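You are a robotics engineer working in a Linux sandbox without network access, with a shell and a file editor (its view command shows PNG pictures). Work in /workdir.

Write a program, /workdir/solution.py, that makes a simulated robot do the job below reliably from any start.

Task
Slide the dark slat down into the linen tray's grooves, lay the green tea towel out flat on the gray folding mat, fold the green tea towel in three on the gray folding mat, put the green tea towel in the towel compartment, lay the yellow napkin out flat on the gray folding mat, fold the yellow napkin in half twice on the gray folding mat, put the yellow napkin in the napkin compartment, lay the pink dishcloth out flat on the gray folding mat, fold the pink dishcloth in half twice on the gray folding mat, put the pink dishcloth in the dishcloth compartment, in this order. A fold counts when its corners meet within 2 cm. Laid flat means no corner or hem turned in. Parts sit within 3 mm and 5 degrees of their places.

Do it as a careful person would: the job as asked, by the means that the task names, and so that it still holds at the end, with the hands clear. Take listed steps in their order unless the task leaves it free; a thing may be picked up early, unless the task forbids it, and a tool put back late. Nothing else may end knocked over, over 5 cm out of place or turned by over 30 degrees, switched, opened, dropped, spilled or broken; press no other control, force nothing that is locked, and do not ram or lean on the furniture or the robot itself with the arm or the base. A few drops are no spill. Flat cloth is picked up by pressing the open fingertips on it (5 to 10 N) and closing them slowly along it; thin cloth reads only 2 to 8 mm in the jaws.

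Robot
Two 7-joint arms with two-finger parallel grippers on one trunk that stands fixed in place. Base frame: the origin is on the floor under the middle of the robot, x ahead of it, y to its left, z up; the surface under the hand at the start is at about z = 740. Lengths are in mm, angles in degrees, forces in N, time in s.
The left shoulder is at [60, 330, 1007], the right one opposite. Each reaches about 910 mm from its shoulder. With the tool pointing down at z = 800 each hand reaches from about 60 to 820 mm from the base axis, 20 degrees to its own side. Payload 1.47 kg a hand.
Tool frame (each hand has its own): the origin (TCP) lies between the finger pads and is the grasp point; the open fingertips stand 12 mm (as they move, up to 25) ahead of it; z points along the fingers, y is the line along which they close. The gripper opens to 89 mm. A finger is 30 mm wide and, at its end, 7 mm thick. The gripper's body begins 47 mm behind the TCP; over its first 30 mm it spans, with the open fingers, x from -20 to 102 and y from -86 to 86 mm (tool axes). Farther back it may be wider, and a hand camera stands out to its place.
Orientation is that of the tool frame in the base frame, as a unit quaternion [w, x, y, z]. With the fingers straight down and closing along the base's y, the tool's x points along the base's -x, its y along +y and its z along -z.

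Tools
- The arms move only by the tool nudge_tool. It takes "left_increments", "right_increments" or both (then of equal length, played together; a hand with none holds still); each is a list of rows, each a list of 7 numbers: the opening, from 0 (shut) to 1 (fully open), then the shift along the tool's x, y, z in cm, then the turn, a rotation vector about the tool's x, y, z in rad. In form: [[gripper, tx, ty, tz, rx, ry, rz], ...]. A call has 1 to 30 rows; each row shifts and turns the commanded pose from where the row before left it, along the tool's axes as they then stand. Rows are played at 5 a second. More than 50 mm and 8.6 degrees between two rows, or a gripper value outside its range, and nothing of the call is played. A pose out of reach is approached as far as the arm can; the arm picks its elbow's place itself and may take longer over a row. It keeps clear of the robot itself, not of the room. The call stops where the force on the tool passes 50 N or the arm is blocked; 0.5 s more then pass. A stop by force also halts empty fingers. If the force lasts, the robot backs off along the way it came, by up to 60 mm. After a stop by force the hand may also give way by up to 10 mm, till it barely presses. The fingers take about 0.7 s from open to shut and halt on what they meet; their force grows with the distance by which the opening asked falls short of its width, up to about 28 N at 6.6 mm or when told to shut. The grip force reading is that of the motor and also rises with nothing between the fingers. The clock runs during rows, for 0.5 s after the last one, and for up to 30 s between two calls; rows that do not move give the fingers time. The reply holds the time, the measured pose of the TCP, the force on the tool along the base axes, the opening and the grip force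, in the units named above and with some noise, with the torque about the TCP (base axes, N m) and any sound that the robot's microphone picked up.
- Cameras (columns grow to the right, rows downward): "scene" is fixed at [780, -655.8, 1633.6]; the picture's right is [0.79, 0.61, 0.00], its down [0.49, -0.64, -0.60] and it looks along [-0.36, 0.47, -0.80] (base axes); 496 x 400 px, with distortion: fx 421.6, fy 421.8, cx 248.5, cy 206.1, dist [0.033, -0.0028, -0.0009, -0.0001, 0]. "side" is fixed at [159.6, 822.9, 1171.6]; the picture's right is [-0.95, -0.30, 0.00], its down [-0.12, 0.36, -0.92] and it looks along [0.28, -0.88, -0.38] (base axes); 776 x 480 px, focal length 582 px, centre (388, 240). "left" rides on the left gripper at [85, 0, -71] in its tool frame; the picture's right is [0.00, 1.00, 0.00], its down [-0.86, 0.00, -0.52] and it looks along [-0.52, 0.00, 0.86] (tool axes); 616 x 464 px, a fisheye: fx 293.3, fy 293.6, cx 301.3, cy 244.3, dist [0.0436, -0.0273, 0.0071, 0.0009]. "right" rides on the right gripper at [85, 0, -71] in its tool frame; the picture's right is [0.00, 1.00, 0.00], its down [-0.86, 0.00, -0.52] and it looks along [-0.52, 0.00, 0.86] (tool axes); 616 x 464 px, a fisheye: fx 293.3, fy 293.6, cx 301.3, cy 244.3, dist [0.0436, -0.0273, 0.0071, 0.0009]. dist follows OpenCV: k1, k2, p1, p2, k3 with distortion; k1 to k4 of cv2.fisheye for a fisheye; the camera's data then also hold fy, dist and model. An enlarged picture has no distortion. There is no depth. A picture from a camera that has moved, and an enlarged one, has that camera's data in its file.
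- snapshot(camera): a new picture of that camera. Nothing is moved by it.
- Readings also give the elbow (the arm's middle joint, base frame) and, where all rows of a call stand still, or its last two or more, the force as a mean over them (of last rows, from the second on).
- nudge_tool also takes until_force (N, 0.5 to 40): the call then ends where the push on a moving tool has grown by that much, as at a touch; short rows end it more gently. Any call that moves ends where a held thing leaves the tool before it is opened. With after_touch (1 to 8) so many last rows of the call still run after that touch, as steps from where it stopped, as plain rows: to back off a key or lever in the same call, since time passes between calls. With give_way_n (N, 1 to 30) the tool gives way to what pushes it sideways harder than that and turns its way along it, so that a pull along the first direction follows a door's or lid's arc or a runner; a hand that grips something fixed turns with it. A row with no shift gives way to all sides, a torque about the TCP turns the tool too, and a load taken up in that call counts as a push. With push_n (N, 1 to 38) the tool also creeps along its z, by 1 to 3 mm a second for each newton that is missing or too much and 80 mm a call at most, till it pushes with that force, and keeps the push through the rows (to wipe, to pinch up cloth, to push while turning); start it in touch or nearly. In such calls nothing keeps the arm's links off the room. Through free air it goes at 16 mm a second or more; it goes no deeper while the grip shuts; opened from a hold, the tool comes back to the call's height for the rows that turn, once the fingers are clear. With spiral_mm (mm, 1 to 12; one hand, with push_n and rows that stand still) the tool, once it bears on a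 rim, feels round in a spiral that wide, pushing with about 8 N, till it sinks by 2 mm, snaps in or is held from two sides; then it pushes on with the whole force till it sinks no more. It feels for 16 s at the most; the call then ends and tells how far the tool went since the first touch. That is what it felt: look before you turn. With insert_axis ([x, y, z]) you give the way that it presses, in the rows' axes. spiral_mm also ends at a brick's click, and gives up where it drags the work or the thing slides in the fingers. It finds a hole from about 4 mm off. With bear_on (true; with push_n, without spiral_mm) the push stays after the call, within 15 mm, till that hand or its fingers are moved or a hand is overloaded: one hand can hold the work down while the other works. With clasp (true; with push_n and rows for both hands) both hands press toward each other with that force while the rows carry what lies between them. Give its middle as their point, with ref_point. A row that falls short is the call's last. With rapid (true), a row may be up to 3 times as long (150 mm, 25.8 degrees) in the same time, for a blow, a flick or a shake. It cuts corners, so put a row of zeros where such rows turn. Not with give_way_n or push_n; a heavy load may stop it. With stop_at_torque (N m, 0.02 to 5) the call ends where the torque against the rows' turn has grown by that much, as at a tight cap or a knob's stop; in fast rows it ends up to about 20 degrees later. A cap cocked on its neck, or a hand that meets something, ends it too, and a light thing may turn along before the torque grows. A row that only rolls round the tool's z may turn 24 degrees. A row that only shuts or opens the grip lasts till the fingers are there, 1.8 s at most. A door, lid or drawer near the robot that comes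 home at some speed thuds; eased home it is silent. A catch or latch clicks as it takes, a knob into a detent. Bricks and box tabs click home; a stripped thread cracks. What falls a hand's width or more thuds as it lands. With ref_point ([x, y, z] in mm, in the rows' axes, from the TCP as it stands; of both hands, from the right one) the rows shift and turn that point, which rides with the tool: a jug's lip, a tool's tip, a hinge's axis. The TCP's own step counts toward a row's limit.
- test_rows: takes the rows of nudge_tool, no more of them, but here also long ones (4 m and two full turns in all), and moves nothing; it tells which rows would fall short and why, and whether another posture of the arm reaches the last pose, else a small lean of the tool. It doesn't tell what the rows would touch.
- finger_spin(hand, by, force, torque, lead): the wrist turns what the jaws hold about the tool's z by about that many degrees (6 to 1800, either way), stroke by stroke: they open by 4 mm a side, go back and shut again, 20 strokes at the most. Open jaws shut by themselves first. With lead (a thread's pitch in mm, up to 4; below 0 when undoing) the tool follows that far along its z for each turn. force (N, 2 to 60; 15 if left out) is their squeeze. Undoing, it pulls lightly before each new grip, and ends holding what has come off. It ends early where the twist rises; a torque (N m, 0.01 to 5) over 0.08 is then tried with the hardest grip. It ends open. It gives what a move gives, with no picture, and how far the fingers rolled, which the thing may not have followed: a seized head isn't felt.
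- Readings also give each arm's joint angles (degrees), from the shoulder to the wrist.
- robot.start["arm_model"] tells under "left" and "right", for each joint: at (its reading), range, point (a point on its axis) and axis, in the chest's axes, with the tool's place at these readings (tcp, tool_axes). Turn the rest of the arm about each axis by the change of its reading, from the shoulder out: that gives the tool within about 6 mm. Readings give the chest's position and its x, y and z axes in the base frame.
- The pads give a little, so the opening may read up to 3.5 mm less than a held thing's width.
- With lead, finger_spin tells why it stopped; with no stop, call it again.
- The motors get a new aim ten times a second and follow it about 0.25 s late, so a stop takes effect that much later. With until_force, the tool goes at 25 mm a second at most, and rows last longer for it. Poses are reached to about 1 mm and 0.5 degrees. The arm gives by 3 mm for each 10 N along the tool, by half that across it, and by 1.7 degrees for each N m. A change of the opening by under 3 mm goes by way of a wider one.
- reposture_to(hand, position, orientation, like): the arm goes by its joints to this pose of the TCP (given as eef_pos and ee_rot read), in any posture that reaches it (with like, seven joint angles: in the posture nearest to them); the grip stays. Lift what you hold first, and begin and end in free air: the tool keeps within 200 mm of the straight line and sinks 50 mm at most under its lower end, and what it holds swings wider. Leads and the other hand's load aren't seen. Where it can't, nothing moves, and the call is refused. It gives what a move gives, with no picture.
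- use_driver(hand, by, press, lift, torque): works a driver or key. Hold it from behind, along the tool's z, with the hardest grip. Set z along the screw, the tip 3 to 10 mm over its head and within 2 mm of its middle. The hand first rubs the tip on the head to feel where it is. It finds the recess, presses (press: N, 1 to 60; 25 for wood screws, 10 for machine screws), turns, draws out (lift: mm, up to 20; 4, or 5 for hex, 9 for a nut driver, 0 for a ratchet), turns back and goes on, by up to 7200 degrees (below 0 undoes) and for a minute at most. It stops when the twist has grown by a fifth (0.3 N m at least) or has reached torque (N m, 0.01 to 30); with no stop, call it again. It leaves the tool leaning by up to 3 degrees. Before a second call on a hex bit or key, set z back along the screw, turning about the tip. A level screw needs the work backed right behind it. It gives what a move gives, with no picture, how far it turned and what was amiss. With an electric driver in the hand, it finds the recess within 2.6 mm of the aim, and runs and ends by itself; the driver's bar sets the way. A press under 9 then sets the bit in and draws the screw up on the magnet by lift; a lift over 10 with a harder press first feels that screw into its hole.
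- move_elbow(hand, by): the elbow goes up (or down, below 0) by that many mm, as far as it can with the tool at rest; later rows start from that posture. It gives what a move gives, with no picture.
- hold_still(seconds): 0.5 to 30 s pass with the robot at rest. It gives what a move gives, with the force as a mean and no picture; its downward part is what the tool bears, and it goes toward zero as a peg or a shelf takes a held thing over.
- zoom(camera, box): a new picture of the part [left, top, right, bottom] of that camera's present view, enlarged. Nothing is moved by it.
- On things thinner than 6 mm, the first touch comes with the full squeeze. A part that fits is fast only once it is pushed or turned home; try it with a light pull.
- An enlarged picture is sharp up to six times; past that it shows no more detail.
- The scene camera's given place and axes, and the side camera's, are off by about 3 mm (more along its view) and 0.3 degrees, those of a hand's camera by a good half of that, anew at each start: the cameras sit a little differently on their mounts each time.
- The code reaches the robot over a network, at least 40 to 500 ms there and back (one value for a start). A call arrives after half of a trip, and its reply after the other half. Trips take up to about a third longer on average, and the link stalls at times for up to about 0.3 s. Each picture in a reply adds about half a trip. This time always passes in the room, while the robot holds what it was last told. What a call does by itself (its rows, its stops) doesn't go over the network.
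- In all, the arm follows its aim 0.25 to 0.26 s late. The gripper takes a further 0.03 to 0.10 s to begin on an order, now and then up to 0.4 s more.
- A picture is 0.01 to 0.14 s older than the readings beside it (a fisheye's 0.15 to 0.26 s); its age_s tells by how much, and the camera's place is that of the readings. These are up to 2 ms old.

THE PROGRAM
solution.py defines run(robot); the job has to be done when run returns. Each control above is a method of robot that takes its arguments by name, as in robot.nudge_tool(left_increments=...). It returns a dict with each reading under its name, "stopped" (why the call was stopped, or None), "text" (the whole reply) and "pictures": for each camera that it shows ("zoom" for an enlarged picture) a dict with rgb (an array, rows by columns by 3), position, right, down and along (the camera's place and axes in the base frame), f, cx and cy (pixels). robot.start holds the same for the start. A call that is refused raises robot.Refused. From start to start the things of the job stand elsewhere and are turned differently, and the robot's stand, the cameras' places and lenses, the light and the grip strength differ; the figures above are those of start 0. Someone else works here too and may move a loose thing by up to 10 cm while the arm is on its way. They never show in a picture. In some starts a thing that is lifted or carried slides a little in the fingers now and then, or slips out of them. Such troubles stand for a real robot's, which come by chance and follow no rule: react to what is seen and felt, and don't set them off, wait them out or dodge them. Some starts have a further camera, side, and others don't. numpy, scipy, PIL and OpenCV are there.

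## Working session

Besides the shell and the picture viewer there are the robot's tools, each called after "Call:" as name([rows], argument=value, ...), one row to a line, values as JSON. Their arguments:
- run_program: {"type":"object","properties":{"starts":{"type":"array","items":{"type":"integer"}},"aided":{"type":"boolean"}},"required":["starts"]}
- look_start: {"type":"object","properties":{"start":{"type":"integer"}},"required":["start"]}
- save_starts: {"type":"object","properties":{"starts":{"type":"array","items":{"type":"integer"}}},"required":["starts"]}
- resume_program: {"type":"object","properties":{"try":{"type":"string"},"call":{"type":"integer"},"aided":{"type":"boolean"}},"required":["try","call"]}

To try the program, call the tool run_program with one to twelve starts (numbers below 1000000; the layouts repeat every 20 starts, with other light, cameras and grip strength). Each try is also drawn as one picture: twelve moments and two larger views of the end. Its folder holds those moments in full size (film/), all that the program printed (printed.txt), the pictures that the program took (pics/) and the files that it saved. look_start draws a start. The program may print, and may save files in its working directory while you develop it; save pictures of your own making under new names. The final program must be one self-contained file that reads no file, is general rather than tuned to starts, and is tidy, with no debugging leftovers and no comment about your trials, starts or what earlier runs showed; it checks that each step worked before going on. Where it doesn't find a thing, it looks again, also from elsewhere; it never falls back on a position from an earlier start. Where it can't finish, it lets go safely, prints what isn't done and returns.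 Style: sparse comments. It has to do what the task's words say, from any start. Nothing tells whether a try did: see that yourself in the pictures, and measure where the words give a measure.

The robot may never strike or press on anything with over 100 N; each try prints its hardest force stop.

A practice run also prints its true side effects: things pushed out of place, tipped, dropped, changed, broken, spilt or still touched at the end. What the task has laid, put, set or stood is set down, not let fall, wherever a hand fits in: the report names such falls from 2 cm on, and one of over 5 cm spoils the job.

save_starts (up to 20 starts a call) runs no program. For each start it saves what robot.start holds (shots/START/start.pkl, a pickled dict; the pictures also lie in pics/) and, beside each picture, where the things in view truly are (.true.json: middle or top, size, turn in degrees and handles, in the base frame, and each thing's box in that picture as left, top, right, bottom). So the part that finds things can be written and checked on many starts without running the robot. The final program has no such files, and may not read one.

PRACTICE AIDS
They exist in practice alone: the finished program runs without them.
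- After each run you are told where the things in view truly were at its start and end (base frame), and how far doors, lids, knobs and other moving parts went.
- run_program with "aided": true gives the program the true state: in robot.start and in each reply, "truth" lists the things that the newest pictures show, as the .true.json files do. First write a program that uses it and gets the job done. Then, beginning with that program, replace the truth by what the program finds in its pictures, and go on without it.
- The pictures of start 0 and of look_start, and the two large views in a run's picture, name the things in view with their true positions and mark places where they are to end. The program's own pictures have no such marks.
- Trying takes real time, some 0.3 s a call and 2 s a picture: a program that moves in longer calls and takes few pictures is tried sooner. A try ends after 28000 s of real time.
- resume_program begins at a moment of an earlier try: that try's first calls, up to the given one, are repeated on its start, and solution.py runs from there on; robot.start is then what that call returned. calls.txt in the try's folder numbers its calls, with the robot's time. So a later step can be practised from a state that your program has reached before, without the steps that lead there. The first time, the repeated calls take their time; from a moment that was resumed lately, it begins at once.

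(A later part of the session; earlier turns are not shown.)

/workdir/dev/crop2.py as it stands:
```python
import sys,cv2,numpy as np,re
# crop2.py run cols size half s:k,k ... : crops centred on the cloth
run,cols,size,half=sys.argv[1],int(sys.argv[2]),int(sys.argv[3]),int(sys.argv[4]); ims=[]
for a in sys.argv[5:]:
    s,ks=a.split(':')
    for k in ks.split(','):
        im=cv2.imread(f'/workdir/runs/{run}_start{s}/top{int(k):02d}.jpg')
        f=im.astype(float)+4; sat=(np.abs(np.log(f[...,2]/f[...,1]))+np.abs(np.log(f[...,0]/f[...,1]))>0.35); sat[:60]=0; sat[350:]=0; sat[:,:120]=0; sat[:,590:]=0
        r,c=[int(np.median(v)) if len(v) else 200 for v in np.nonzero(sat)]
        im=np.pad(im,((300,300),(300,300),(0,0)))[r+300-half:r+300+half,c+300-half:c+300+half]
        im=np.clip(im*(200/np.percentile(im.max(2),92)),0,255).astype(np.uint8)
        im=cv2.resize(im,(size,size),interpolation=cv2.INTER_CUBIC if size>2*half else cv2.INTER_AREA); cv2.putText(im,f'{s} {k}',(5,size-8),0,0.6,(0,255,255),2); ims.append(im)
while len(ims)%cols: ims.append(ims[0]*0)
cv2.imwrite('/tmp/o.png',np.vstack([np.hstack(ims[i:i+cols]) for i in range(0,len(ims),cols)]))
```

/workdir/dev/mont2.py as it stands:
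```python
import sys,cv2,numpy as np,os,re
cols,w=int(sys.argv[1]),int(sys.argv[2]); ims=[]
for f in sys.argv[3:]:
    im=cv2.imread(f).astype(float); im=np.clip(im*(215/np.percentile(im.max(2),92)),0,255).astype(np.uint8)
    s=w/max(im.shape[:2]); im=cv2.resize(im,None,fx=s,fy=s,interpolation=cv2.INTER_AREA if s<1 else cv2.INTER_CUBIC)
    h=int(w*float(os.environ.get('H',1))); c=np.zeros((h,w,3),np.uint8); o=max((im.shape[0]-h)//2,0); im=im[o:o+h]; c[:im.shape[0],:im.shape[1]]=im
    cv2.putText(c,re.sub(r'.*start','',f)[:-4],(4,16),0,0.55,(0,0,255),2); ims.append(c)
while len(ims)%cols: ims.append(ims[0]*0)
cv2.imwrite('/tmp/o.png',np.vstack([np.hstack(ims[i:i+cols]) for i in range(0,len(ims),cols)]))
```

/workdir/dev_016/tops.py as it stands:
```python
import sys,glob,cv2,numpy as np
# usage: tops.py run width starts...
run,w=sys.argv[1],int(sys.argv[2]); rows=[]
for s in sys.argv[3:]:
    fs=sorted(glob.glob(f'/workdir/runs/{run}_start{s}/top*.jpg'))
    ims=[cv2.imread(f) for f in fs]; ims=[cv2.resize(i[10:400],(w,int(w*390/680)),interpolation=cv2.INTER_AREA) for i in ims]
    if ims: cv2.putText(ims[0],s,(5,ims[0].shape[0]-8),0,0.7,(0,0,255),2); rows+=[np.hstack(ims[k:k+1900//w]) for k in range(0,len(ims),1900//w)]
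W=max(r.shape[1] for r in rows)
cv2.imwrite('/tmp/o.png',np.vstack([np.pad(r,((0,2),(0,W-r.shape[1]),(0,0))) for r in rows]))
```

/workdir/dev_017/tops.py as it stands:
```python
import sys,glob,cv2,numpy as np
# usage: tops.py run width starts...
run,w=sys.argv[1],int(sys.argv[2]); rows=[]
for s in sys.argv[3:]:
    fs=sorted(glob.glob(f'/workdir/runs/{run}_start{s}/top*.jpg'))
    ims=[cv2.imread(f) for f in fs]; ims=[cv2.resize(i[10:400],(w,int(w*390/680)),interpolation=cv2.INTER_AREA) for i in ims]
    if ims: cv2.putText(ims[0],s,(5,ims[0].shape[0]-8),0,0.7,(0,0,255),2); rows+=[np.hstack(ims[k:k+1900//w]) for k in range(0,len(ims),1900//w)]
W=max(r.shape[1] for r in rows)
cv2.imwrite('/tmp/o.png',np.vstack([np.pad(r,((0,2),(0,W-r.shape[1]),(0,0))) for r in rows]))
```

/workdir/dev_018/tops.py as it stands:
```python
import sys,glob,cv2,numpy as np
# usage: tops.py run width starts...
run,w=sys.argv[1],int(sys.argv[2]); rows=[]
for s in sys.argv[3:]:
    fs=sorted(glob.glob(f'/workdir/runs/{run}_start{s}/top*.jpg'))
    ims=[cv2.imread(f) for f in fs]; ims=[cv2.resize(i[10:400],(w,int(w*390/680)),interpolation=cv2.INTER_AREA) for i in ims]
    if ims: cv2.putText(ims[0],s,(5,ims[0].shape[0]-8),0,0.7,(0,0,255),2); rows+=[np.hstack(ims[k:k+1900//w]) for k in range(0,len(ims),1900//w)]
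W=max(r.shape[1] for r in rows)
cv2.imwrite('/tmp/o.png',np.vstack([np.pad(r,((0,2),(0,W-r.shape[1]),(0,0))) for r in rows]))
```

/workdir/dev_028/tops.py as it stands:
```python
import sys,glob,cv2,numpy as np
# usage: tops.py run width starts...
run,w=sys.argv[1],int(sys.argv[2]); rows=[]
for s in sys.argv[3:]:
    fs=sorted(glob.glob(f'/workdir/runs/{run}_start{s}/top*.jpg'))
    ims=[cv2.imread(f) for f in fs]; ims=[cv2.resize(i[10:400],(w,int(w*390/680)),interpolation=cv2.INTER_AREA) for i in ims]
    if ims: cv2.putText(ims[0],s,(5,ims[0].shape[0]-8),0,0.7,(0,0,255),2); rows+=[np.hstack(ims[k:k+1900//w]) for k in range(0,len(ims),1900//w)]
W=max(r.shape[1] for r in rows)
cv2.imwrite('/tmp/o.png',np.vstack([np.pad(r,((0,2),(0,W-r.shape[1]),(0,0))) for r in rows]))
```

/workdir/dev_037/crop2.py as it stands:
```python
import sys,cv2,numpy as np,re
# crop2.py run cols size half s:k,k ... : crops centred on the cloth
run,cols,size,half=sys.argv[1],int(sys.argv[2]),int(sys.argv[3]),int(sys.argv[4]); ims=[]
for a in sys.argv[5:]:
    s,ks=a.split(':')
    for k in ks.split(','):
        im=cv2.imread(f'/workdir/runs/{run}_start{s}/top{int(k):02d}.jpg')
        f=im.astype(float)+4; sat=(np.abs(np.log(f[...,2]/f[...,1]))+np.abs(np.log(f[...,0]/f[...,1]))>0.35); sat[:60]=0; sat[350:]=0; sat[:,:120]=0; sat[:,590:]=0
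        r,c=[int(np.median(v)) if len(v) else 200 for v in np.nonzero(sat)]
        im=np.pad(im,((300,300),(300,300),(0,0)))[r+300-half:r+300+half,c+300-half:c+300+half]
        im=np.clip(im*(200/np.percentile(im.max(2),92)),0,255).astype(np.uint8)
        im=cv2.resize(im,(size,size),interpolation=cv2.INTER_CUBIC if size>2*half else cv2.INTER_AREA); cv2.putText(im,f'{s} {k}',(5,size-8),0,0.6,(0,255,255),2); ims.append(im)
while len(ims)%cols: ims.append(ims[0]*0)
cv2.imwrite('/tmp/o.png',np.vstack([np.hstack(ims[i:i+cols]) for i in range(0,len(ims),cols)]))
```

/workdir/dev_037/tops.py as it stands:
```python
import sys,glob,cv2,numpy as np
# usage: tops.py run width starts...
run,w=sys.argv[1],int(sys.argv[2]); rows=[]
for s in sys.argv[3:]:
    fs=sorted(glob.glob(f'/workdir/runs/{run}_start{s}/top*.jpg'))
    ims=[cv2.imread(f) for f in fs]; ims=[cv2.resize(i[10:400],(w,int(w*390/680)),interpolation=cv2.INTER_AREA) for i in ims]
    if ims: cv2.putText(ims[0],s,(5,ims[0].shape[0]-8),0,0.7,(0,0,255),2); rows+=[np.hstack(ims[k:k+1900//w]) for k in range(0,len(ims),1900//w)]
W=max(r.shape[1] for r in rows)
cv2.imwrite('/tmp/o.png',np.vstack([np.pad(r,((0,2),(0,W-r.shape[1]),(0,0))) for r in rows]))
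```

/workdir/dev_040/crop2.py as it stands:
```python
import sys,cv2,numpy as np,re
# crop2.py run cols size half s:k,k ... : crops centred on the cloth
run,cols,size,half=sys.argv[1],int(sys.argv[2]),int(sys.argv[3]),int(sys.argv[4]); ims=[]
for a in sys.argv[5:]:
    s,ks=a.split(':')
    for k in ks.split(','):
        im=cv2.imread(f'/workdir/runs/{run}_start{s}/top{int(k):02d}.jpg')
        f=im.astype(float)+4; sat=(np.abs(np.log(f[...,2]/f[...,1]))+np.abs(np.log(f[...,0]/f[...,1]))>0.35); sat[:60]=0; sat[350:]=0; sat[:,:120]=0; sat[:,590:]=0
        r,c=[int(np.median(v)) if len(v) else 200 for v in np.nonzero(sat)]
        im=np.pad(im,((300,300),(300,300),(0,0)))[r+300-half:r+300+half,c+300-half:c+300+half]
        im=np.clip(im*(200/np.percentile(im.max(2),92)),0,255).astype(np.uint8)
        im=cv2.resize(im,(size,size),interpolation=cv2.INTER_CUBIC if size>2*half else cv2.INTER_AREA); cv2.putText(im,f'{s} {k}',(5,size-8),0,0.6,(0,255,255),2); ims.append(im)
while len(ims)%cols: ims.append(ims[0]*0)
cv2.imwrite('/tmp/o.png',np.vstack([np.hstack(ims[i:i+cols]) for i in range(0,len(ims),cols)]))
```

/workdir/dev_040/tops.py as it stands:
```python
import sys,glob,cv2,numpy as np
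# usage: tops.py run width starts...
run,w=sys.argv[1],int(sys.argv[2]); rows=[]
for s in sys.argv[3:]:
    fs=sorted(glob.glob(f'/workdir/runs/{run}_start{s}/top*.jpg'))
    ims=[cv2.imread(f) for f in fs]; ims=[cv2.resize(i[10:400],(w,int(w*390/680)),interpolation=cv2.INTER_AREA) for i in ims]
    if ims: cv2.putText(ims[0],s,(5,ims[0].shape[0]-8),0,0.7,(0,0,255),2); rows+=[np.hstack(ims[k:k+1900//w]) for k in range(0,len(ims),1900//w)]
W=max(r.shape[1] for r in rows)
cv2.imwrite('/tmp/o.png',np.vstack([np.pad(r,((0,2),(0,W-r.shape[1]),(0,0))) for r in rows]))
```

```bash
cd /workdir; for d in dev_016 dev_017 dev_018 dev_037; do echo "=== $d"; grep -n "def quarter" -A24 $d/p7_cloth.py 2>/dev/null; done; ls runs | sed 's/_.*//' | uniq -c | tr '\n' ';'; ls exp
```

```text
=== dev_016
351:    def quarter(self, shape):
352-        """Hangs the strip from one end, lays its lower half down backward and brings the held end over it."""
353-        way, overlap = self.mat.yaw - 90, VAR["o"]
354-        ahead = heading(way)
355-        hold, hang = self.take_edge(shape, self.mat.yaw + 180, "right", overlap, 2, (self.mat.xy, way))
356-        at = lambda centre, height: hold.poses(centre, MAT_Z + height, way)
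357-        free_end = self.mat.xy + ahead * (hang + overlap) / 4
358-        back, end = free_end - ahead * (hang - 3), free_end - ahead * overlap
359-        self.rig.go(at(free_end + ahead * 60, hang + 20), rest=1)
360-        self.fingers.check(hold.hands)
361-        self.rig.go(track(at(free_end - ahead * 35, hang - 35), at(back + ahead * 25, 35), at(back, 22)), step=[35, 40, 20])
362-        radius = dist(back, end) / 2
363-        self.rig.go(track(*[at((back + end) / 2 - ahead * radius * math.cos(t), 22 - 13 * t / math.pi + radius * math.sin(t))
364-                            for t in np.linspace(0.4, math.pi, 8)]))
365-        self.fingers.smooth_open(hold.hands, way, overlap + 4, 3)
366-
367-    def stow(self, shape):
368-        box = self.bench.compartment(self.name)
369-        hand = "left" if box.xy[1] > 60 else "right"
370-        if self.oblong:
371-            side, way, overlap, layers, lead = self.mat.yaw + 180, box.yaw - 90 * self.bench.slat_end, VAR["to"], 3, 40
372-        else:
373-            side, way, overlap, layers, lead = self.mat.yaw + 90, box.yaw, VAR["so"], 4, VAR["lead"]
374-        ahead = heading(way)
375-        hold, hang = self.take_edge(shape, side, hand, overlap, layers, (box.xy, way))
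=== dev_017
336:    def quarter(self, shape):
337-        """Hangs the strip from one end, lays its lower half down backward and brings the held end over it."""
338-        if VAR["two"]: self.fold_side = 0; return self.halve(shape, 0, 2, VAR["two"])  # DEV
339-        self.fold_side = 90  # DEV
340-        way, overlap = self.mat.yaw - 90, VAR["o"]
341-        ahead = heading(way)
342-        hold, hang = self.take_edge(shape, self.mat.yaw + 180, "right", overlap, 2, (self.mat.xy, way))
343-        at = lambda centre, height: hold.poses(centre, MAT_Z + height, way)
344-        free_end = self.mat.xy + ahead * (hang + overlap) / 4
345-        back, end = free_end - ahead * (hang - 3), free_end - ahead * overlap
346-        self.rig.go(at(free_end + ahead * 60, hang + 20), rest=1)
347-        self.fingers.check(hold.hands)
348-        self.rig.go(track(at(free_end - ahead * 35, hang - 35), at(back + ahead * 25, 35), at(back, 22)), step=[35, 40, 20])
349-        radius = dist(back, end) / 2
350-        self.rig.go(track(*[at((back + end) / 2 - ahead * radius * math.cos(t), 22 - 13 * t / math.pi + radius * math.sin(t))
351-                            for t in np.linspace(0.4, math.pi, 8)]))
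352-        self.fingers.smooth_open({"right": ahead}, overlap + 4, 3)
353-
354-    def stow(self, shape):
355-        box = self.bench.compartment(self.name)
356-        hand = "left" if box.xy[1] > 60 else "right"
357-        if self.oblong:
358-            side, way, overlap, layers, lead = self.mat.yaw + 180, box.yaw - 90 * self.bench.slat_end, VAR["to"], 3, 40
359-        else:
360-            side, way, overlap, layers, lead = self.mat.yaw + self.fold_side, box.yaw, VAR["so"], 4, VAR["lead"]
=== dev_018
349:    def quarter(self, shape):
350-        """Hangs the strip from one end, lays its lower half down backward and brings the held end over it."""
351-        way, (mode, bite) = self.mat.yaw - 90, VAR["bite"]
352-        edge, out, length = shape.edge(way)
353-        ahead, hang = heading(way), length - bite
354-        opening = bite + 5 if mode == "shove" else bite - 9
355-        hold = easiest([Hold({"right": edge - out * (bite - opening / 2)}, bearing(out))], [(self.mat.xy, way)])
356-        self.save("%s %d" % (mode, bite), hold.spots.values())  # DEV
357-        self.fingers.pinch(hold.grips(opening, 4.0 * (mode == "shove")), 2, {"right": -out})
358-        self.peel(hold, hang)
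359-        at = lambda centre, height: hold.poses(centre, MAT_Z + height, way)
360-        free_end = self.mat.xy + ahead * length / 4
361-        back, end = free_end - ahead * (hang - 3), free_end - ahead * bite
362-        self.rig.go(at(free_end + ahead * 60, hang + 20), rest=1)
363-        self.fingers.check(hold.hands)
364-        self.rig.go(track(at(free_end - ahead * 35, hang - 35), at(back + ahead * 25, 35), at(back, 22)), step=[35, 40, 20])
365-        radius = dist(back, end) / 2
366-        self.rig.go(track(*[at((back + end) / 2 - ahead * radius * math.cos(t), 22 - 13 * t / math.pi + radius * math.sin(t))
367-                            for t in np.linspace(0.4, math.pi, 8)]))
368-        self.fingers.smooth_open({"right": ahead}, bite + 4, 3)
369-
370-    def stow(self, shape):
371-        """Pinches along the fold that ties the layers together and draws the cloth over the rim into its place."""
372-        box, inset, layers = self.bench.compartment(self.name), 13.0, 3 if self.oblong else 4
373-        side, way = (self.mat.yaw - 90, box.yaw + 180) if self.oblong else (self.mat.yaw + 90, box.yaw)
=== dev_037
390:    def quarter(self, shape):
391-        """Hangs the strip from one end, lays its lower half down backward and brings the held end over it."""
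392-        way, free_end = self.mat.yaw + 180, self.mat.at(-70, self.middle)[:2]
393-        hold, hang = self.take_edge(shape, way, HANDS, 2, (free_end, way))
394-        reach, laid = self.BITE + self.DRAG, self.length / 2 + 30
395-        at = lambda back, height, lean=0.0: hold.poses(free_end - heading(way) * back, MAT_Z + height, way,
396-                                                       lean=lean * heading(way))
397-        self.rig.go(at(-35, hang + 20), rest=2)
398-        self.film("hang")  # DEV
399-        self.fingers.check(HANDS)
400-        self.rig.go(track(at(35, hang - 30), at(laid, hang - laid + 6), at(laid - 30, 62)), step=[25, 35, 25], rest=1)
401-        self.film("lower")  # DEV
402-        free_end, way = self.lower_end(free_end, way)
403-        self.rig.go(track(at(reach + 40, 55, 15), at(reach + 10, 30, 30), at(reach, 12, 40)), step=20, rest=1)
404-        self.film("end")  # DEV
405-        self.fingers.roll_out(HANDS, way, 30, VAR["stroke"])
406-
407-    def stow(self, shape):
408-        """Takes the folded cloth by an edge and draws it over the rim into its compartment."""
409-        box = self.bench.compartment(self.name)
410-        hand = "left" if box.xy[1] > 60 else "right"
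411-        if self.oblong:
412-            side, way, wall, layers, lean = self.mat.yaw + 180, box.yaw + 90, box.size[1] / 2, 3, 35
413-        else:
414-            side, way, wall, layers, lean = self.mat.yaw, box.yaw, box.size[0] / 2, 4, 22
      1 002;      1 003;      3 004;     12 005;     12 006;      1 007;      1 008;      1 009;     12 010;     12 011;     12 012;     10 013;      8 014;     10 016;     12 017;     12 018;      1 019;      1 020;      1 021;      1 022;      1 023;      1 024;      1 025;      1 026;      1 027;     12 028;      1 029;      1 030;      1 031;      1 032;      1 033;      1 034;     12 035;      1 036;     12 037;      1 038;      1 039;     12 040;     12 041;build.sh
common.py
e0.py
e1.py
e10.py
e11.py
e2.py
e3.py
e4.py
e5.py
e6.py
e7.py
e8.py
e9.py
join.sh
show.sh
```

```bash
cd /workdir/runs; for r in 028 035 037 040; do for d in ${r}_start*; do ls $d | grep -E "^near" | sed "s|^|$d/|"; done; done | tr '\n' ' '; echo; for i in 019 020 021 022 023 024 025 026 027 029 030 031 032 033 034 036 038 039; do echo "$i: $(ls ${i}_* | grep -E 'jpg|png' | tr '\n' ' ' | cut -c1-200)"; done; head -c 1500 ../exp/e11.py
```

```text
028_start13/near13_fold.jpg 028_start13/near15_end.jpg 028_start19/near06_fold.jpg 028_start19/near15_fold.jpg 028_start2/near13_fold.jpg 028_start2/near15_end.jpg 028_start40/near09_fold.jpg 028_start7/near14_fold.jpg 028_start7/near16_end.jpg 035_start1/near12_fold.jpg 035_start12/near05_fold.jpg 035_start14/near07_fold.jpg 035_start14/near17_fold.jpg 035_start15/near13_fold.jpg 035_start15/near15_end.jpg 035_start17/near04_fold.jpg 035_start17/near09_fold.jpg 035_start2/near03_fold.jpg 035_start35/near06_fold.jpg 035_start8/near04_fold.jpg 037_start11/near05_fold.jpg 037_start11/near06_fold.jpg 037_start11/near07_fold.jpg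 037_start12/near09_fold.jpg 037_start15/near05_fold.jpg 037_start15/near06_fold.jpg 037_start17/near03_fold.jpg 037_start19/near10_fold.jpg 037_start2/near08_fold.jpg 037_start2/near09_fold.jpg 037_start45/near05_fold.jpg 037_start45/near06_fold.jpg 037_start8/near05_fold.jpg 040_start12/near11_fold.jpg 040_start13/near06_fold.jpg 040_start14/near08_fold.jpg 040_start17/near07_fold.jpg 040_start19/near12_fold.jpg 040_start2/near03_fold.jpg 040_start3/near08_fold.jpg 040_start8/near05_fold.jpg 
019: film.png top00.jpg 
020: film.png top00.jpg 
021: film.png strip.png 
022: film.png strip.png 
023: film.png strip.png 
024: film.png strip.png 
025: film.png strip.png top00.jpg top01.jpg 
026: film.png strip.png top00.jpg 
027: film.png strip.png top00.jpg top01.jpg 
029: film.png strip.png 
030: film.png strip.png 
031: film.png strip.png 
032: film.png near.png strip.png 
033: film.png strip.png 
034: film.png near.png strip.png 
036: film.png lower02.jpg n1.png n2.png strip.png top00.jpg top01.jpg 
038: film.png strip.png 
039: film.png strip.png top00.jpg top01.jpg 


def nip(self, shape, bite, force=5, aside=44):
    rig = self.rig
    edge, out, length = shape.edge(self.mat.yaw + 180, aside + 16)
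    play = float(np.clip(self.mat.room(edge, out) - 7, -8, 6))
    opening = bite + play
    spots = [edge - out * (bite - opening / 2) + perp(out) * k * aside for k in (1, -1)]
    hold = easiest(Hold.pairs(spots, bearing(out)), [])
    self.fingers.pinch(hold.grips(opening, 2.0), 2, {h: -out for h in HANDS}, force)
    at = edge - out * bite
    rig.go(hold.poses(at - out * 8, MAT_Z + 35, hold.way), rest=2); prof(rig, "right", "bite %d" % bite); prof(rig, "left")
    rig.go(hold.poses(at, MAT_Z + 9, hold.way), rest=1)
    rig.go({h: p.but(w=30, up=2, xy=p.xy + out * 12) for h, p in rig.aim.items()}, rest=3); prof(rig, "right", "open"); prof(rig, "left")
    rig.go({h: p.but(up=70) for h, p in rig.aim.items()})


def run(robot):
    rig, bench = setup(robot)
    cloth = Cloth(bench, "yellow"); cloth.place = bench.mat.xy
    shape = cloth.look(); cloth.flatten(shape); shape = cloth.look()
    for _ in range(2):
        if cloth.is_folded(shape, 0): break
        cloth.flatten(shape); shape = cloth.look()
    print(shape.quad.lengths.round(), shape.quad.misfit)
    cloth.halve(shape); shape = top(cloth)
    for bite in (22, 14, 30):
        try: nip(cloth, shape, bite)
        except Setback as e: print(e); bench.withdraw()
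        shape = top(cloth)
```

```bash
cd /workdir/runs; python3 ../dev/mont2.py 6 315 028_start19/near*_fold.jpg 028_start40/near09_fold.jpg 035_start12/near05_fold.jpg 035_start14/near*_fold.jpg 035_start17/near*_fold.jpg 035_start2/near03_fold.jpg 035_start35/near06_fold.jpg 035_start8/near04_fold.jpg 037_start11/near0[67]_fold.jpg 037_start15/near06_fold.jpg 037_start2/near09_fold.jpg 037_start45/near06_fold.jpg 040_start1[23479]/near*_fold.jpg 040_start[238]/near*_fold.jpg
```

```text
(no output)
```

View /tmp/o.png

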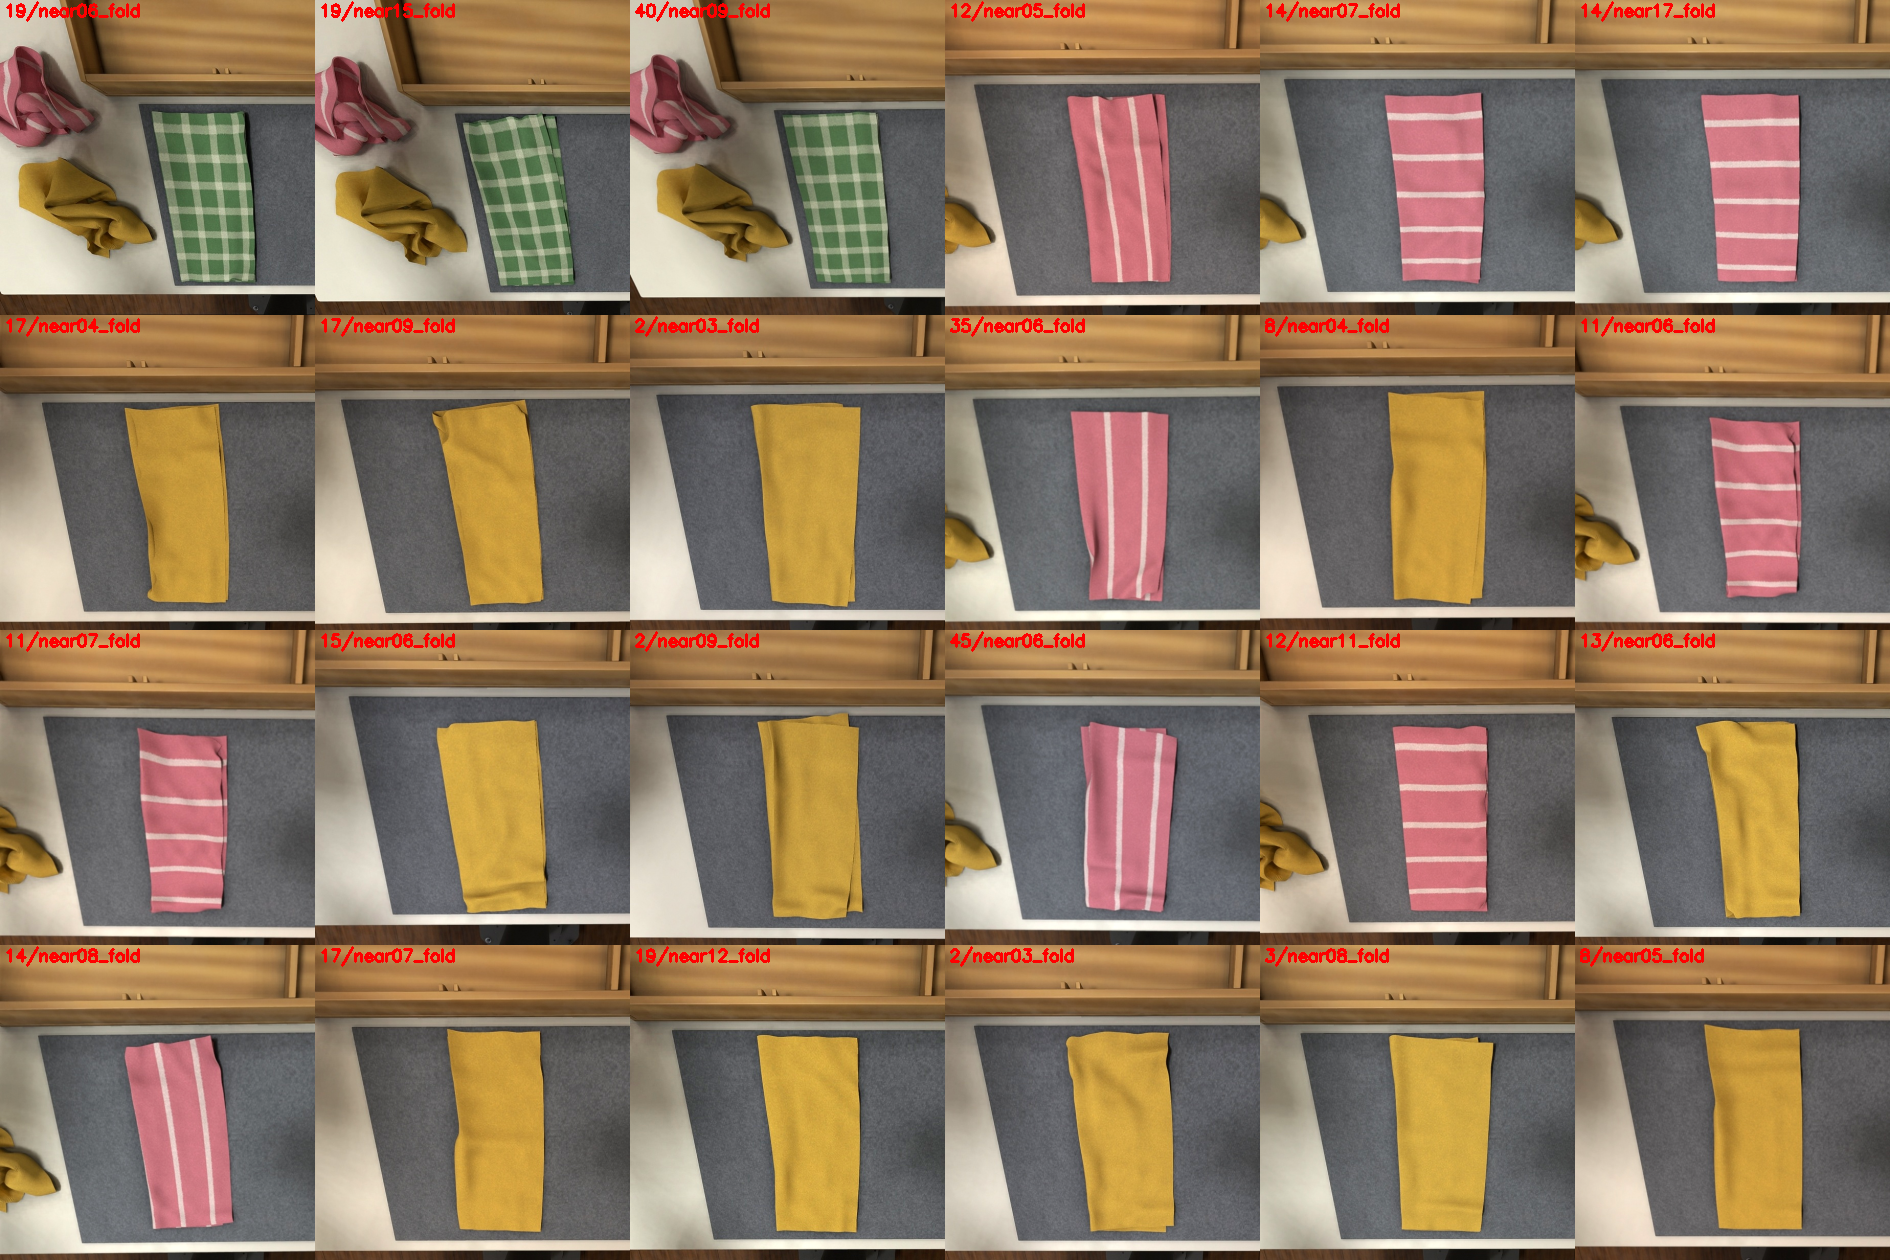

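```bash
cd /workdir/runs; for r in 017 018 035 037 040; do a=""; for d in ${r}_start*; do s=${d#*start}; ks=$(grep -E "^SAVE" $d/log.txt | awk '{if (p) {printf "%s,", $2; p=0}; if ($3=="edge"||$3=="shove"||$3=="top") p=1}'); [ -n "$ks" ] && a="$a $s:${ks%,}"; done; echo $r $a; python3 ../dev/crop2.py $r 9 210 125 $a; cp /tmp/o.png /tmp/q$r.png; done; python3 - <<'E'
import cv2,numpy as np
cv2.imwrite('/tmp/o.png',np.vstack([np.pad(cv2.imread(f'/tmp/q{r}.png'),((0,8),(0,0),(0,0)),constant_values=255) for r in ('017','018','035','037','040')]))
E
```

```text
017 0:9,10 12:16 13:6,7,8 19:5,6 52:16
018 11:7,14 12:5,15 2:12 34:7 38:9 39:10 45:10 8:11
035 1:13 15:14
037 11:6,7,8 12:10 15:6,7 17:4 19:11 2:9,10 45:6,7 8:6
040 13:7 14:9 17:8 2:4 3:9 8:6
```

View /tmp/o.png

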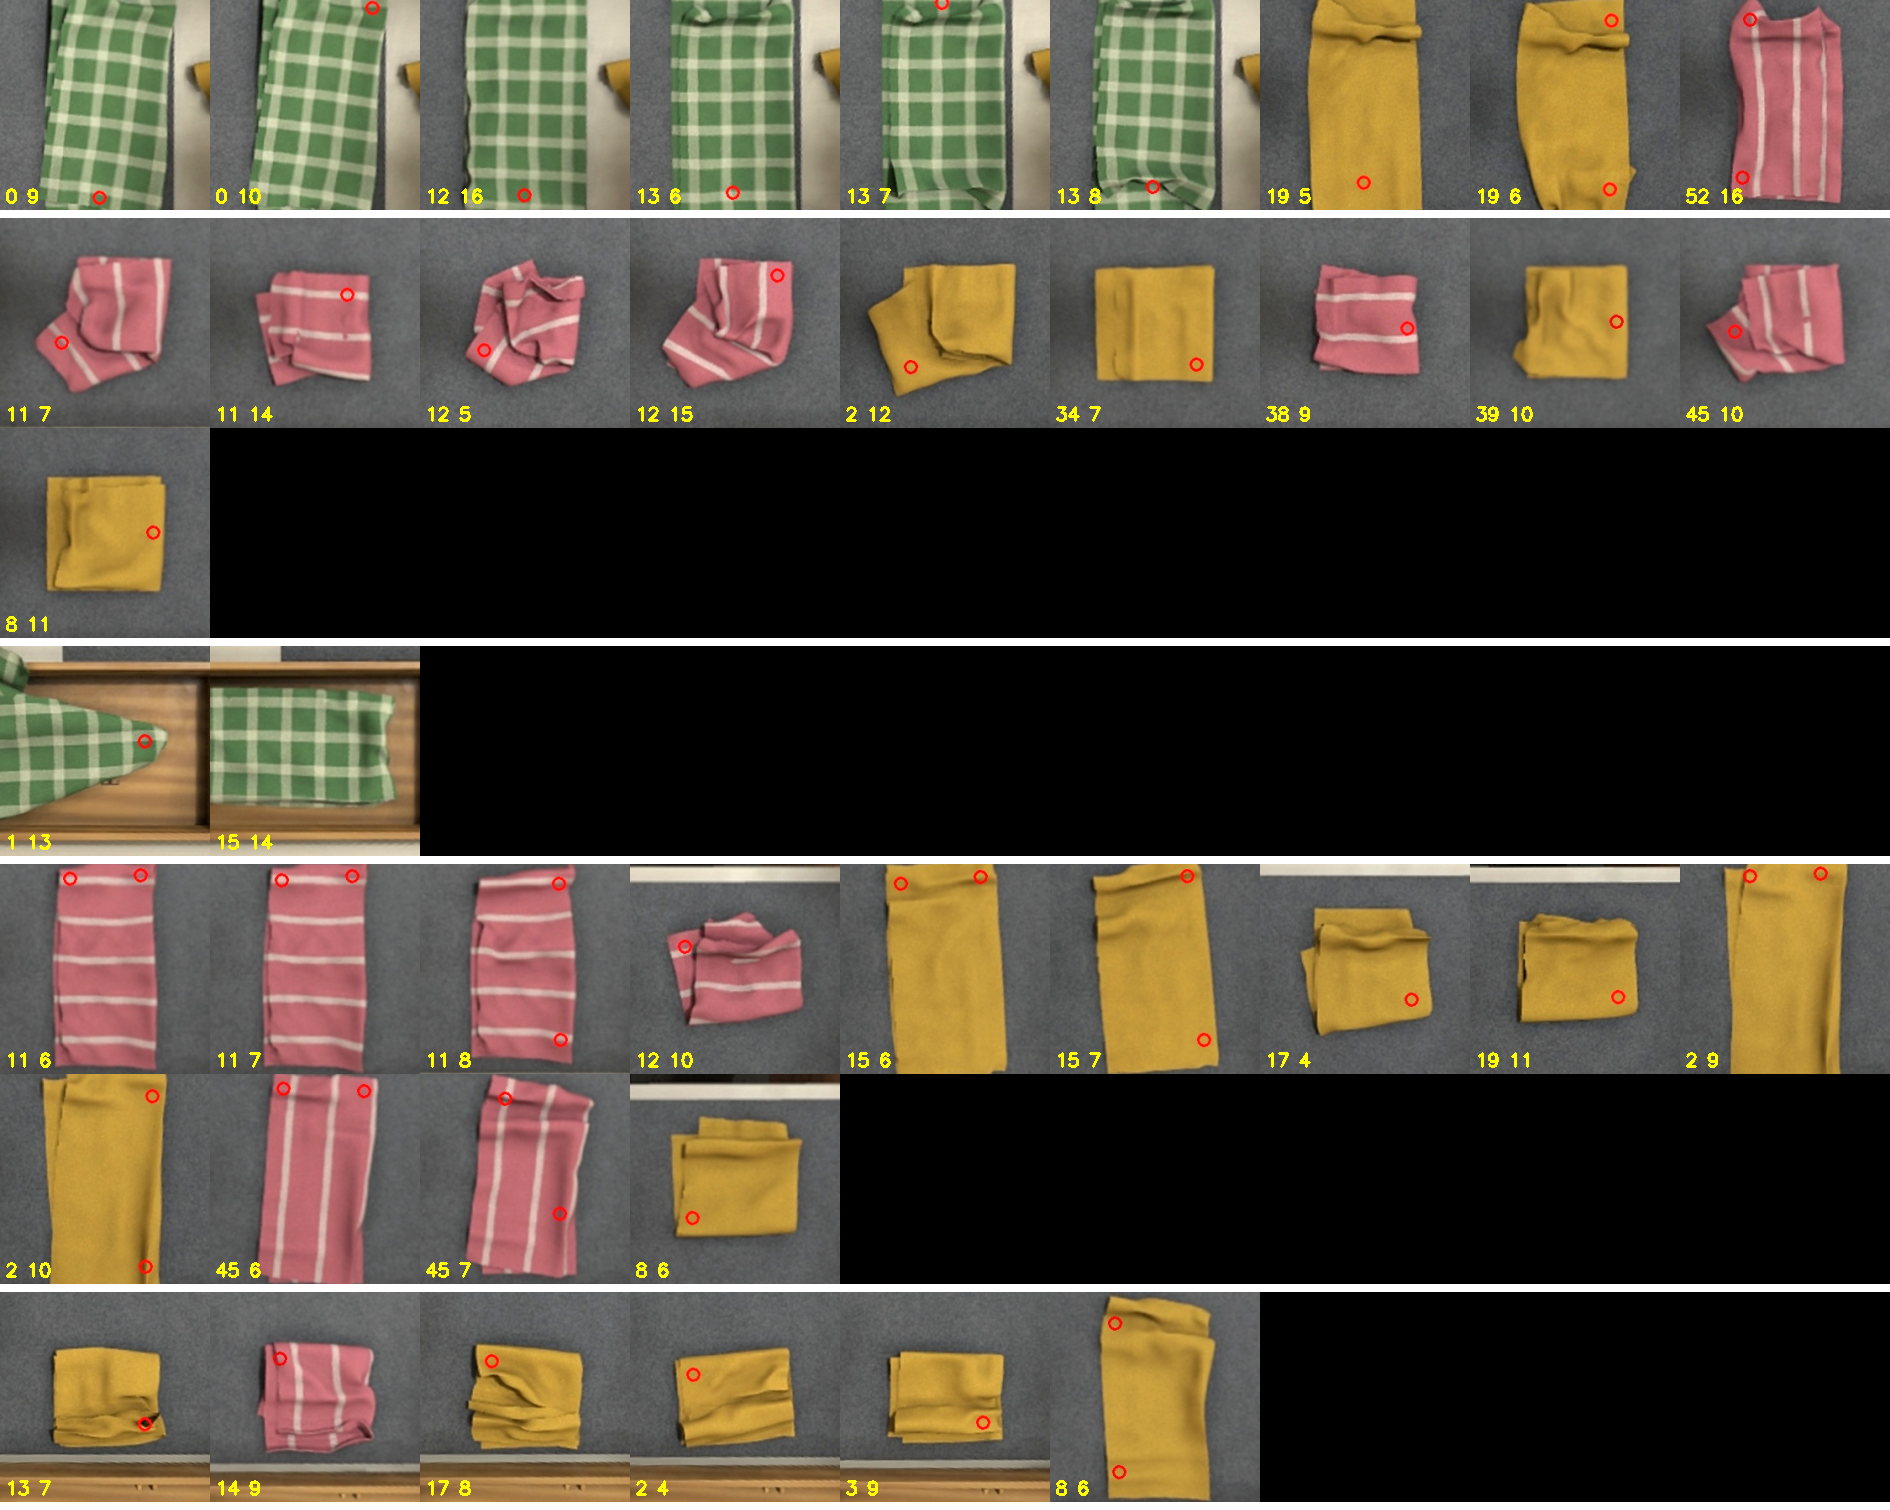

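```bash
cd /workdir; python3 dev/tops.py 041 190 12 13 19 46 45 4 | true; for s in 12 13 19 46; do echo "== $s"; grep -E "^(LOOK|SAVE|STRETCH)" runs/041_start$s/log.txt | awk '/^LOOK/{printf "\n%s ", substr($0,18,75)} /^SAVE/{printf "| %s ", substr($0,6)} /^STRETCH/{printf "S%s ", $2}' | head -24; done
```

```text
== 12

735.0 True [ 98. 188. 127. 180.] misfit 27.9 [ 9.  4. 23. 28.] [547. 359.]  | 0 drag 
391.0 True [286.  68. 187. 180.] misfit 8.4 [7. 4. 2. 3.] [ 389. -129.] yaw | 1 0.6 0 diag S165 
961.0 True [ 25. 126. 290. 364.] misfit 61.0 [36. 19. 40. 61.] [496. -86.]  | 2 drag 
134.0 True [144. 330. 184. 297.] misfit 73.5 [44. 17. 73. 45.] [397. -74.]  | 3 0.7 0 diag S245 
105.0 True [261. 128. 186. 141.] misfit 51.2 [51. 17.  6. 10.] [ 385. -106. | 4 1.4 180 hem S157 
602.0 True [100. 252. 126. 232.] misfit 16.8 [8. 9. 4. 7.] [320. -28.] yaw  | 5 drag 
284.0 True [ 78. 272. 180. 318.] misfit 83.4 [47.  4. 83. 20.] [398. -58.]  | 6 0.6 0 diag S293 
902.0 True [163. 220. 384. 168.] misfit 72.2 [72.  1. 43. 18.] [433.  -9.]  | 7 1.5 180 hem S178 
114.0 True [ 90. 364. 232. 185.] misfit 20.5 [21. 20. 19.  5.] [330.   3.]  | 8 0.7 0 diag S234 
879.0 True [244. 100. 293. 215.] misfit 14.1 [1. 1. 3. 3.] [457. -83.] yaw  | 9 2.1 180 hem S178 
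943.0 True [254. 251. 246. 250.] misfit 11.3 [ 2.  5. 11.  3.] [396.  -4.]  | 10 wipe 11 
729.0 True [254. 254. 250. 249.] misfit 4.2 [2. 4. 4. 2.] [396.  -4.] yaw 1 | 11 crease 
869.0 True [259. 129. 258. 130.] misfit 4.8 [5. 3. 2. 2.] [406.   7.] yaw - | 12 edge 21 
958.0 True [125. 132. 111. 136.] misfit 5.3 [5. 3. 1. 3.] [472.   7.] yaw 2 | 13 drag 
031.0 True [133. 238.  96. 237.] misfit 12.5 [ 6. 13.  7.  3.] [ 412. -111. | 14 1.6 180 hem S181 
384.0 True [246. 236. 258. 236.] misfit 10.8 [ 5. 11.  8. 11.] [403. -22.]  | 15 1.4 0 hem S179 
171.0 True [235. 249. 251. 255.] misfit 13.2 [13.  9.  9.  7.] [416.  -8.]  | 16 1.4 0 hem S175 
170.0 True [255. 251. 242. 250.] misfit 12.8 [12. 10. 13.  1.] [398. -16.]  == 13

18628.0 True [ 97. 201. 138. 169.] misfit 25.3 [ 2. 10. 25. 17.] [396. 308. | 0 drag 
38148.0 True [101. 270. 295. 373.] misfit 161.9 [ 16.  16.   6. 162.] [377. | 1 0.7 0 hem S180 
47616.0 True [264. 283. 128. 231.] misfit 29.9 [ 2. 30.  9.  3.] [438.   4. | 2 1.6 180 hem S168 
65975.0 True [237. 265. 267. 264.] misfit 16.9 [17.  2.  3.  9.] [399.  -3. | 3 2.1 0 hem S175 
69559.0 True [259. 265. 265. 266.] misfit 16.4 [ 9.  4. 16.  4.] [397. -14. | 4 wipe 16 
70342.0 True [261. 270. 264. 265.] misfit 16.3 [ 8.  4. 16.  3.] [403. -18. | 5 wipe 16 
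70137.0 True [263. 268. 264. 264.] misfit 17.3 [ 9.  4. 17.  2.] [406. -22. | 6 1.8 180 hem S174 
69591.0 True [264. 266. 260. 264.] misfit 13.7 [ 4.  2. 14.  4.] [402.   1. | 7 wipe 14 
70693.0 True [261. 267. 267. 265.] misfit 11.5 [ 4.  1. 12.  3.] [405.  -2. | 8 wipe 12 
70637.0 True [260. 268. 268. 265.] misfit 12.0 [ 4.  1. 12.  4.] [408.  -6. | 9 1.7 0 hem S176 
68239.0 True [263. 250. 262. 264.] misfit 11.4 [4. 9. 2. 1.] [396. -16.] ya | 10 1.8 180 hem S188 
69705.0 True [257. 266. 266. 264.] misfit 5.0 [5. 3. 4. 2.] [401.  -4.] yaw | 11 crease 
37464.0 True [138. 286. 136. 266.] misfit 20.6 [ 0. 21. 18.  2.] [412.  -6. | 12 0.6 0 diag S167 
38528.0 True [277. 143. 187. 239.] misfit 28.8 [20. 11. 29. 13.] [446.  30. | 13 1.8 180 hem S175 
67440.0 True [259. 262. 260. 254.] misfit 6.2 [5. 2. 5. 6.] [400.   7.] yaw | 14 crease 
37815.0 True [273. 136. 261. 146.] misfit 12.6 [13.  9.  2.  3.] [410.  -7. | 15 1.0 0 hem S175 
69996.0 True [266. 259. 266. 264.] misfit 6.6 [6. 3. 5. 7.] [405. -20.] yaw | 16 wipe 10 
70306.0 True [267. 259. 267. 266.] misfit 6.0 [6. 2. 5. 2.] [405. -21.] yaw | 17 crease 
35595.0 True [272. 119. 265. 144.] misfit 8.2 [8. 4. 1. 3.] [410.  -5.] yaw | 18 1.5 0 hem S174 
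37351.0 True [201. 221. 269. 246.] misfit 151.5 [ 21.   7.   3. 152.] [411. | 19 1.4 180 hem S294 
32222.0 True [477. 102. 306. 274.] misfit 219.4 [219.  55.   8.   6.] [438. == 19

19224.0 True [100. 205. 139. 170.] misfit 26.8 [ 2. 11. 27. 17.] [395. 310. | 0 drag 
36636.0 True [136. 327. 140. 288.] misfit 43.2 [15. 24. 25. 43.] [404. -48. | 1 0.7 0 diag S258 
47854.0 True [276. 314. 111. 250.] misfit 28.5 [ 2. 29.  5. 24.] [440.  26. | 2 1.2 180 hem S173 
66217.0 True [262. 260. 257. 252.] misfit 29.8 [30.  1. 12.  1.] [372.  25. | 3 wipe 35 
66625.0 True [263. 258. 257. 256.] misfit 26.8 [27.  1. 12.  1.] [368.  28. | 4 wipe 31 
66757.0 True [264. 257. 257. 258.] misfit 27.5 [27.  1. 12.  1.] [366.  30. | 5 1.5 0 hem S175 
69159.0 True [261. 261. 264. 264.] misfit 11.9 [12.  1. 10.  1.] [399. -15. | 6 wipe 12 
69346.0 True [263. 265. 259. 263.] misfit 9.9 [ 2.  2. 10.  0.] [395. -12.] | 7 wipe 12 
69610.0 True [260. 266. 266. 260.] misfit 8.9 [1. 2. 9. 1.] [400. -14.] yaw | 8 wipe 13 
69181.0 True [258. 266. 264. 260.] misfit 9.4 [1. 2. 9. 1.] [401. -18.] yaw | 9 2.2 180 hem S188 
69322.0 True [261. 264. 263. 263.] misfit 11.6 [ 3.  1. 12.  2.] [400.  -5. | 10 wipe 13 
70017.0 True [259. 266. 267. 263.] misfit 10.9 [ 2.  1. 11.  3.] [402.  -9. | 11 wipe 14 
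69701.0 True [258. 265. 267. 263.] misfit 10.9 [ 3.  1. 11.  2.] [408. -13. | 12 1.8 0 hem S188 
69485.0 True [265. 266. 261. 259.] misfit 11.6 [ 3. 12.  4.  0.] [394.  -8. | 13 wipe 13 
70041.0 True [265. 267. 261. 262.] misfit 10.4 [ 3. 10.  5.  1.] [392. -10. | 14 wipe 13 
69920.0 True [267. 266. 262. 260.] misfit 10.5 [ 2. 11.  4.  1.] [384. -19. | 15 1.7 0 hem S189 
69365.0 True [263. 262. 262. 264.] misfit 10.1 [10.  4.  4.  2.] [393.  -8. | 16 wipe 13 
70183.0 True [265. 263. 263. 265.] misfit 9.8 [10.  4.  5.  1.] [394.  -7.] | 17 wipe 13 
70169.0 True [264. 262. 263. 267.] misfit 7.9 [4. 5. 1. 8.] [388.  -0.] yaw | 18 1.7 0 hem S176 
67080.0 True [263. 244. 264. 261.] misfit 13.0 [ 2. 11.  8.  3.] [401. -20. | 19 1.8 0 hem S188 
68711.0 True [259. 261. 262. 263.] misfit 9.8 [10.  4.  5.  1.] [392. -10.] | 20 crease 
35752.0 True [133. 265. 133. 267.] misfit 4.5 [1. 2. 5. 2.] [403.   1.] yaw | 21 edge 15 
17939.0 True [136. 130. 135. 137.] misfit 18.5 [ 3.  3. 14. 19.] [462.  10. | 22 drag 
== 46

18979.0 True [ 98. 202. 139. 172.] misfit 25.8 [ 2. 10. 26. 17.] [394. 306. | 0 drag 
32919.0 True [171. 300. 137. 215.] misfit 19.8 [13. 20.  9. 13.] [417. -82. | 1 0.7 0 diag S252 
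29283.0 True [177. 357. 168. 203.] misfit 96.7 [97. 20. 31.  3.] [451.  25. | 2 1.1 180 hem S178 
24186.0 True [ 264.  206. 1239. 1559.] misfit 1249.4 [  26.    4.   25. 124 | 3 drag 
22232.0 True [ 35. 358. 217. 177.] misfit 43.1 [ 3. 12. 43.  1.] [378. -81. | 4 0.6 0 diag S211 
37550.0 True [171. 104. 333. 262.] misfit 18.2 [ 8. 14. 18. 14.] [427. -73. | 5 0.6 0 diag S211 
41129.0 True [211. 129. 248. 250.] misfit 11.0 [11.  3.  2. 11.] [403. -30. | 6 0.6 0 diag S232 
32554.0 True [149. 304. 115. 300.] misfit 61.3 [61.  8. 26. 33.] [461. -25. | 7 1.5 180 hem S235 
41800.0 True [222. 283. 121. 253.] misfit 24.8 [ 5. 25. 22.  9.] [453.  29. | 8 drag 
29377.0 True [335. 161. 266. 116.] misfit 42.4 [ 9. 29. 32. 42.] [393. -48. | 9 0.7 0 diag S276 
26063.0 True [318.  54. 316. 162.] misfit 92.5 [92.  3. 17.  7.] [457. -23. | 10 0.5 180 hem S168 
55845.0 True [241. 228. 215. 256.] misfit 17.8 [18.  9.  1.  4.] [377.   8. | 11 1.6 0 hem S187 
60094.0 True [270. 221. 238. 262.] misfit 21.9 [21.  5. 22.  6.] [421.  11. | 12 1.1 180 hem S176 
60435.0 True [267. 245. 215. 259.] misfit 13.9 [14.  6.  1.  2.] [378.  12. | 13 1.2 0 hem S188 
68057.0 True [263. 263. 259. 256.] misfit 7.9 [5. 4. 8. 4.] [399.  -8.] yaw | 14 crease 
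33502.0 True [114. 267. 139. 260.] misfit 7.1 [1. 7. 6. 3.] [406.   3.] yaw | 15 edge 17 
18393.0 True [143. 127. 139. 137.] misfit 21.2 [ 4. 21.  2.  3.] [483.  -2. | 16 drag 
19025.0 True [194. 134. 106. 150.] misfit 32.2 [14. 32. 11. 14.] [ 379. -16 
```

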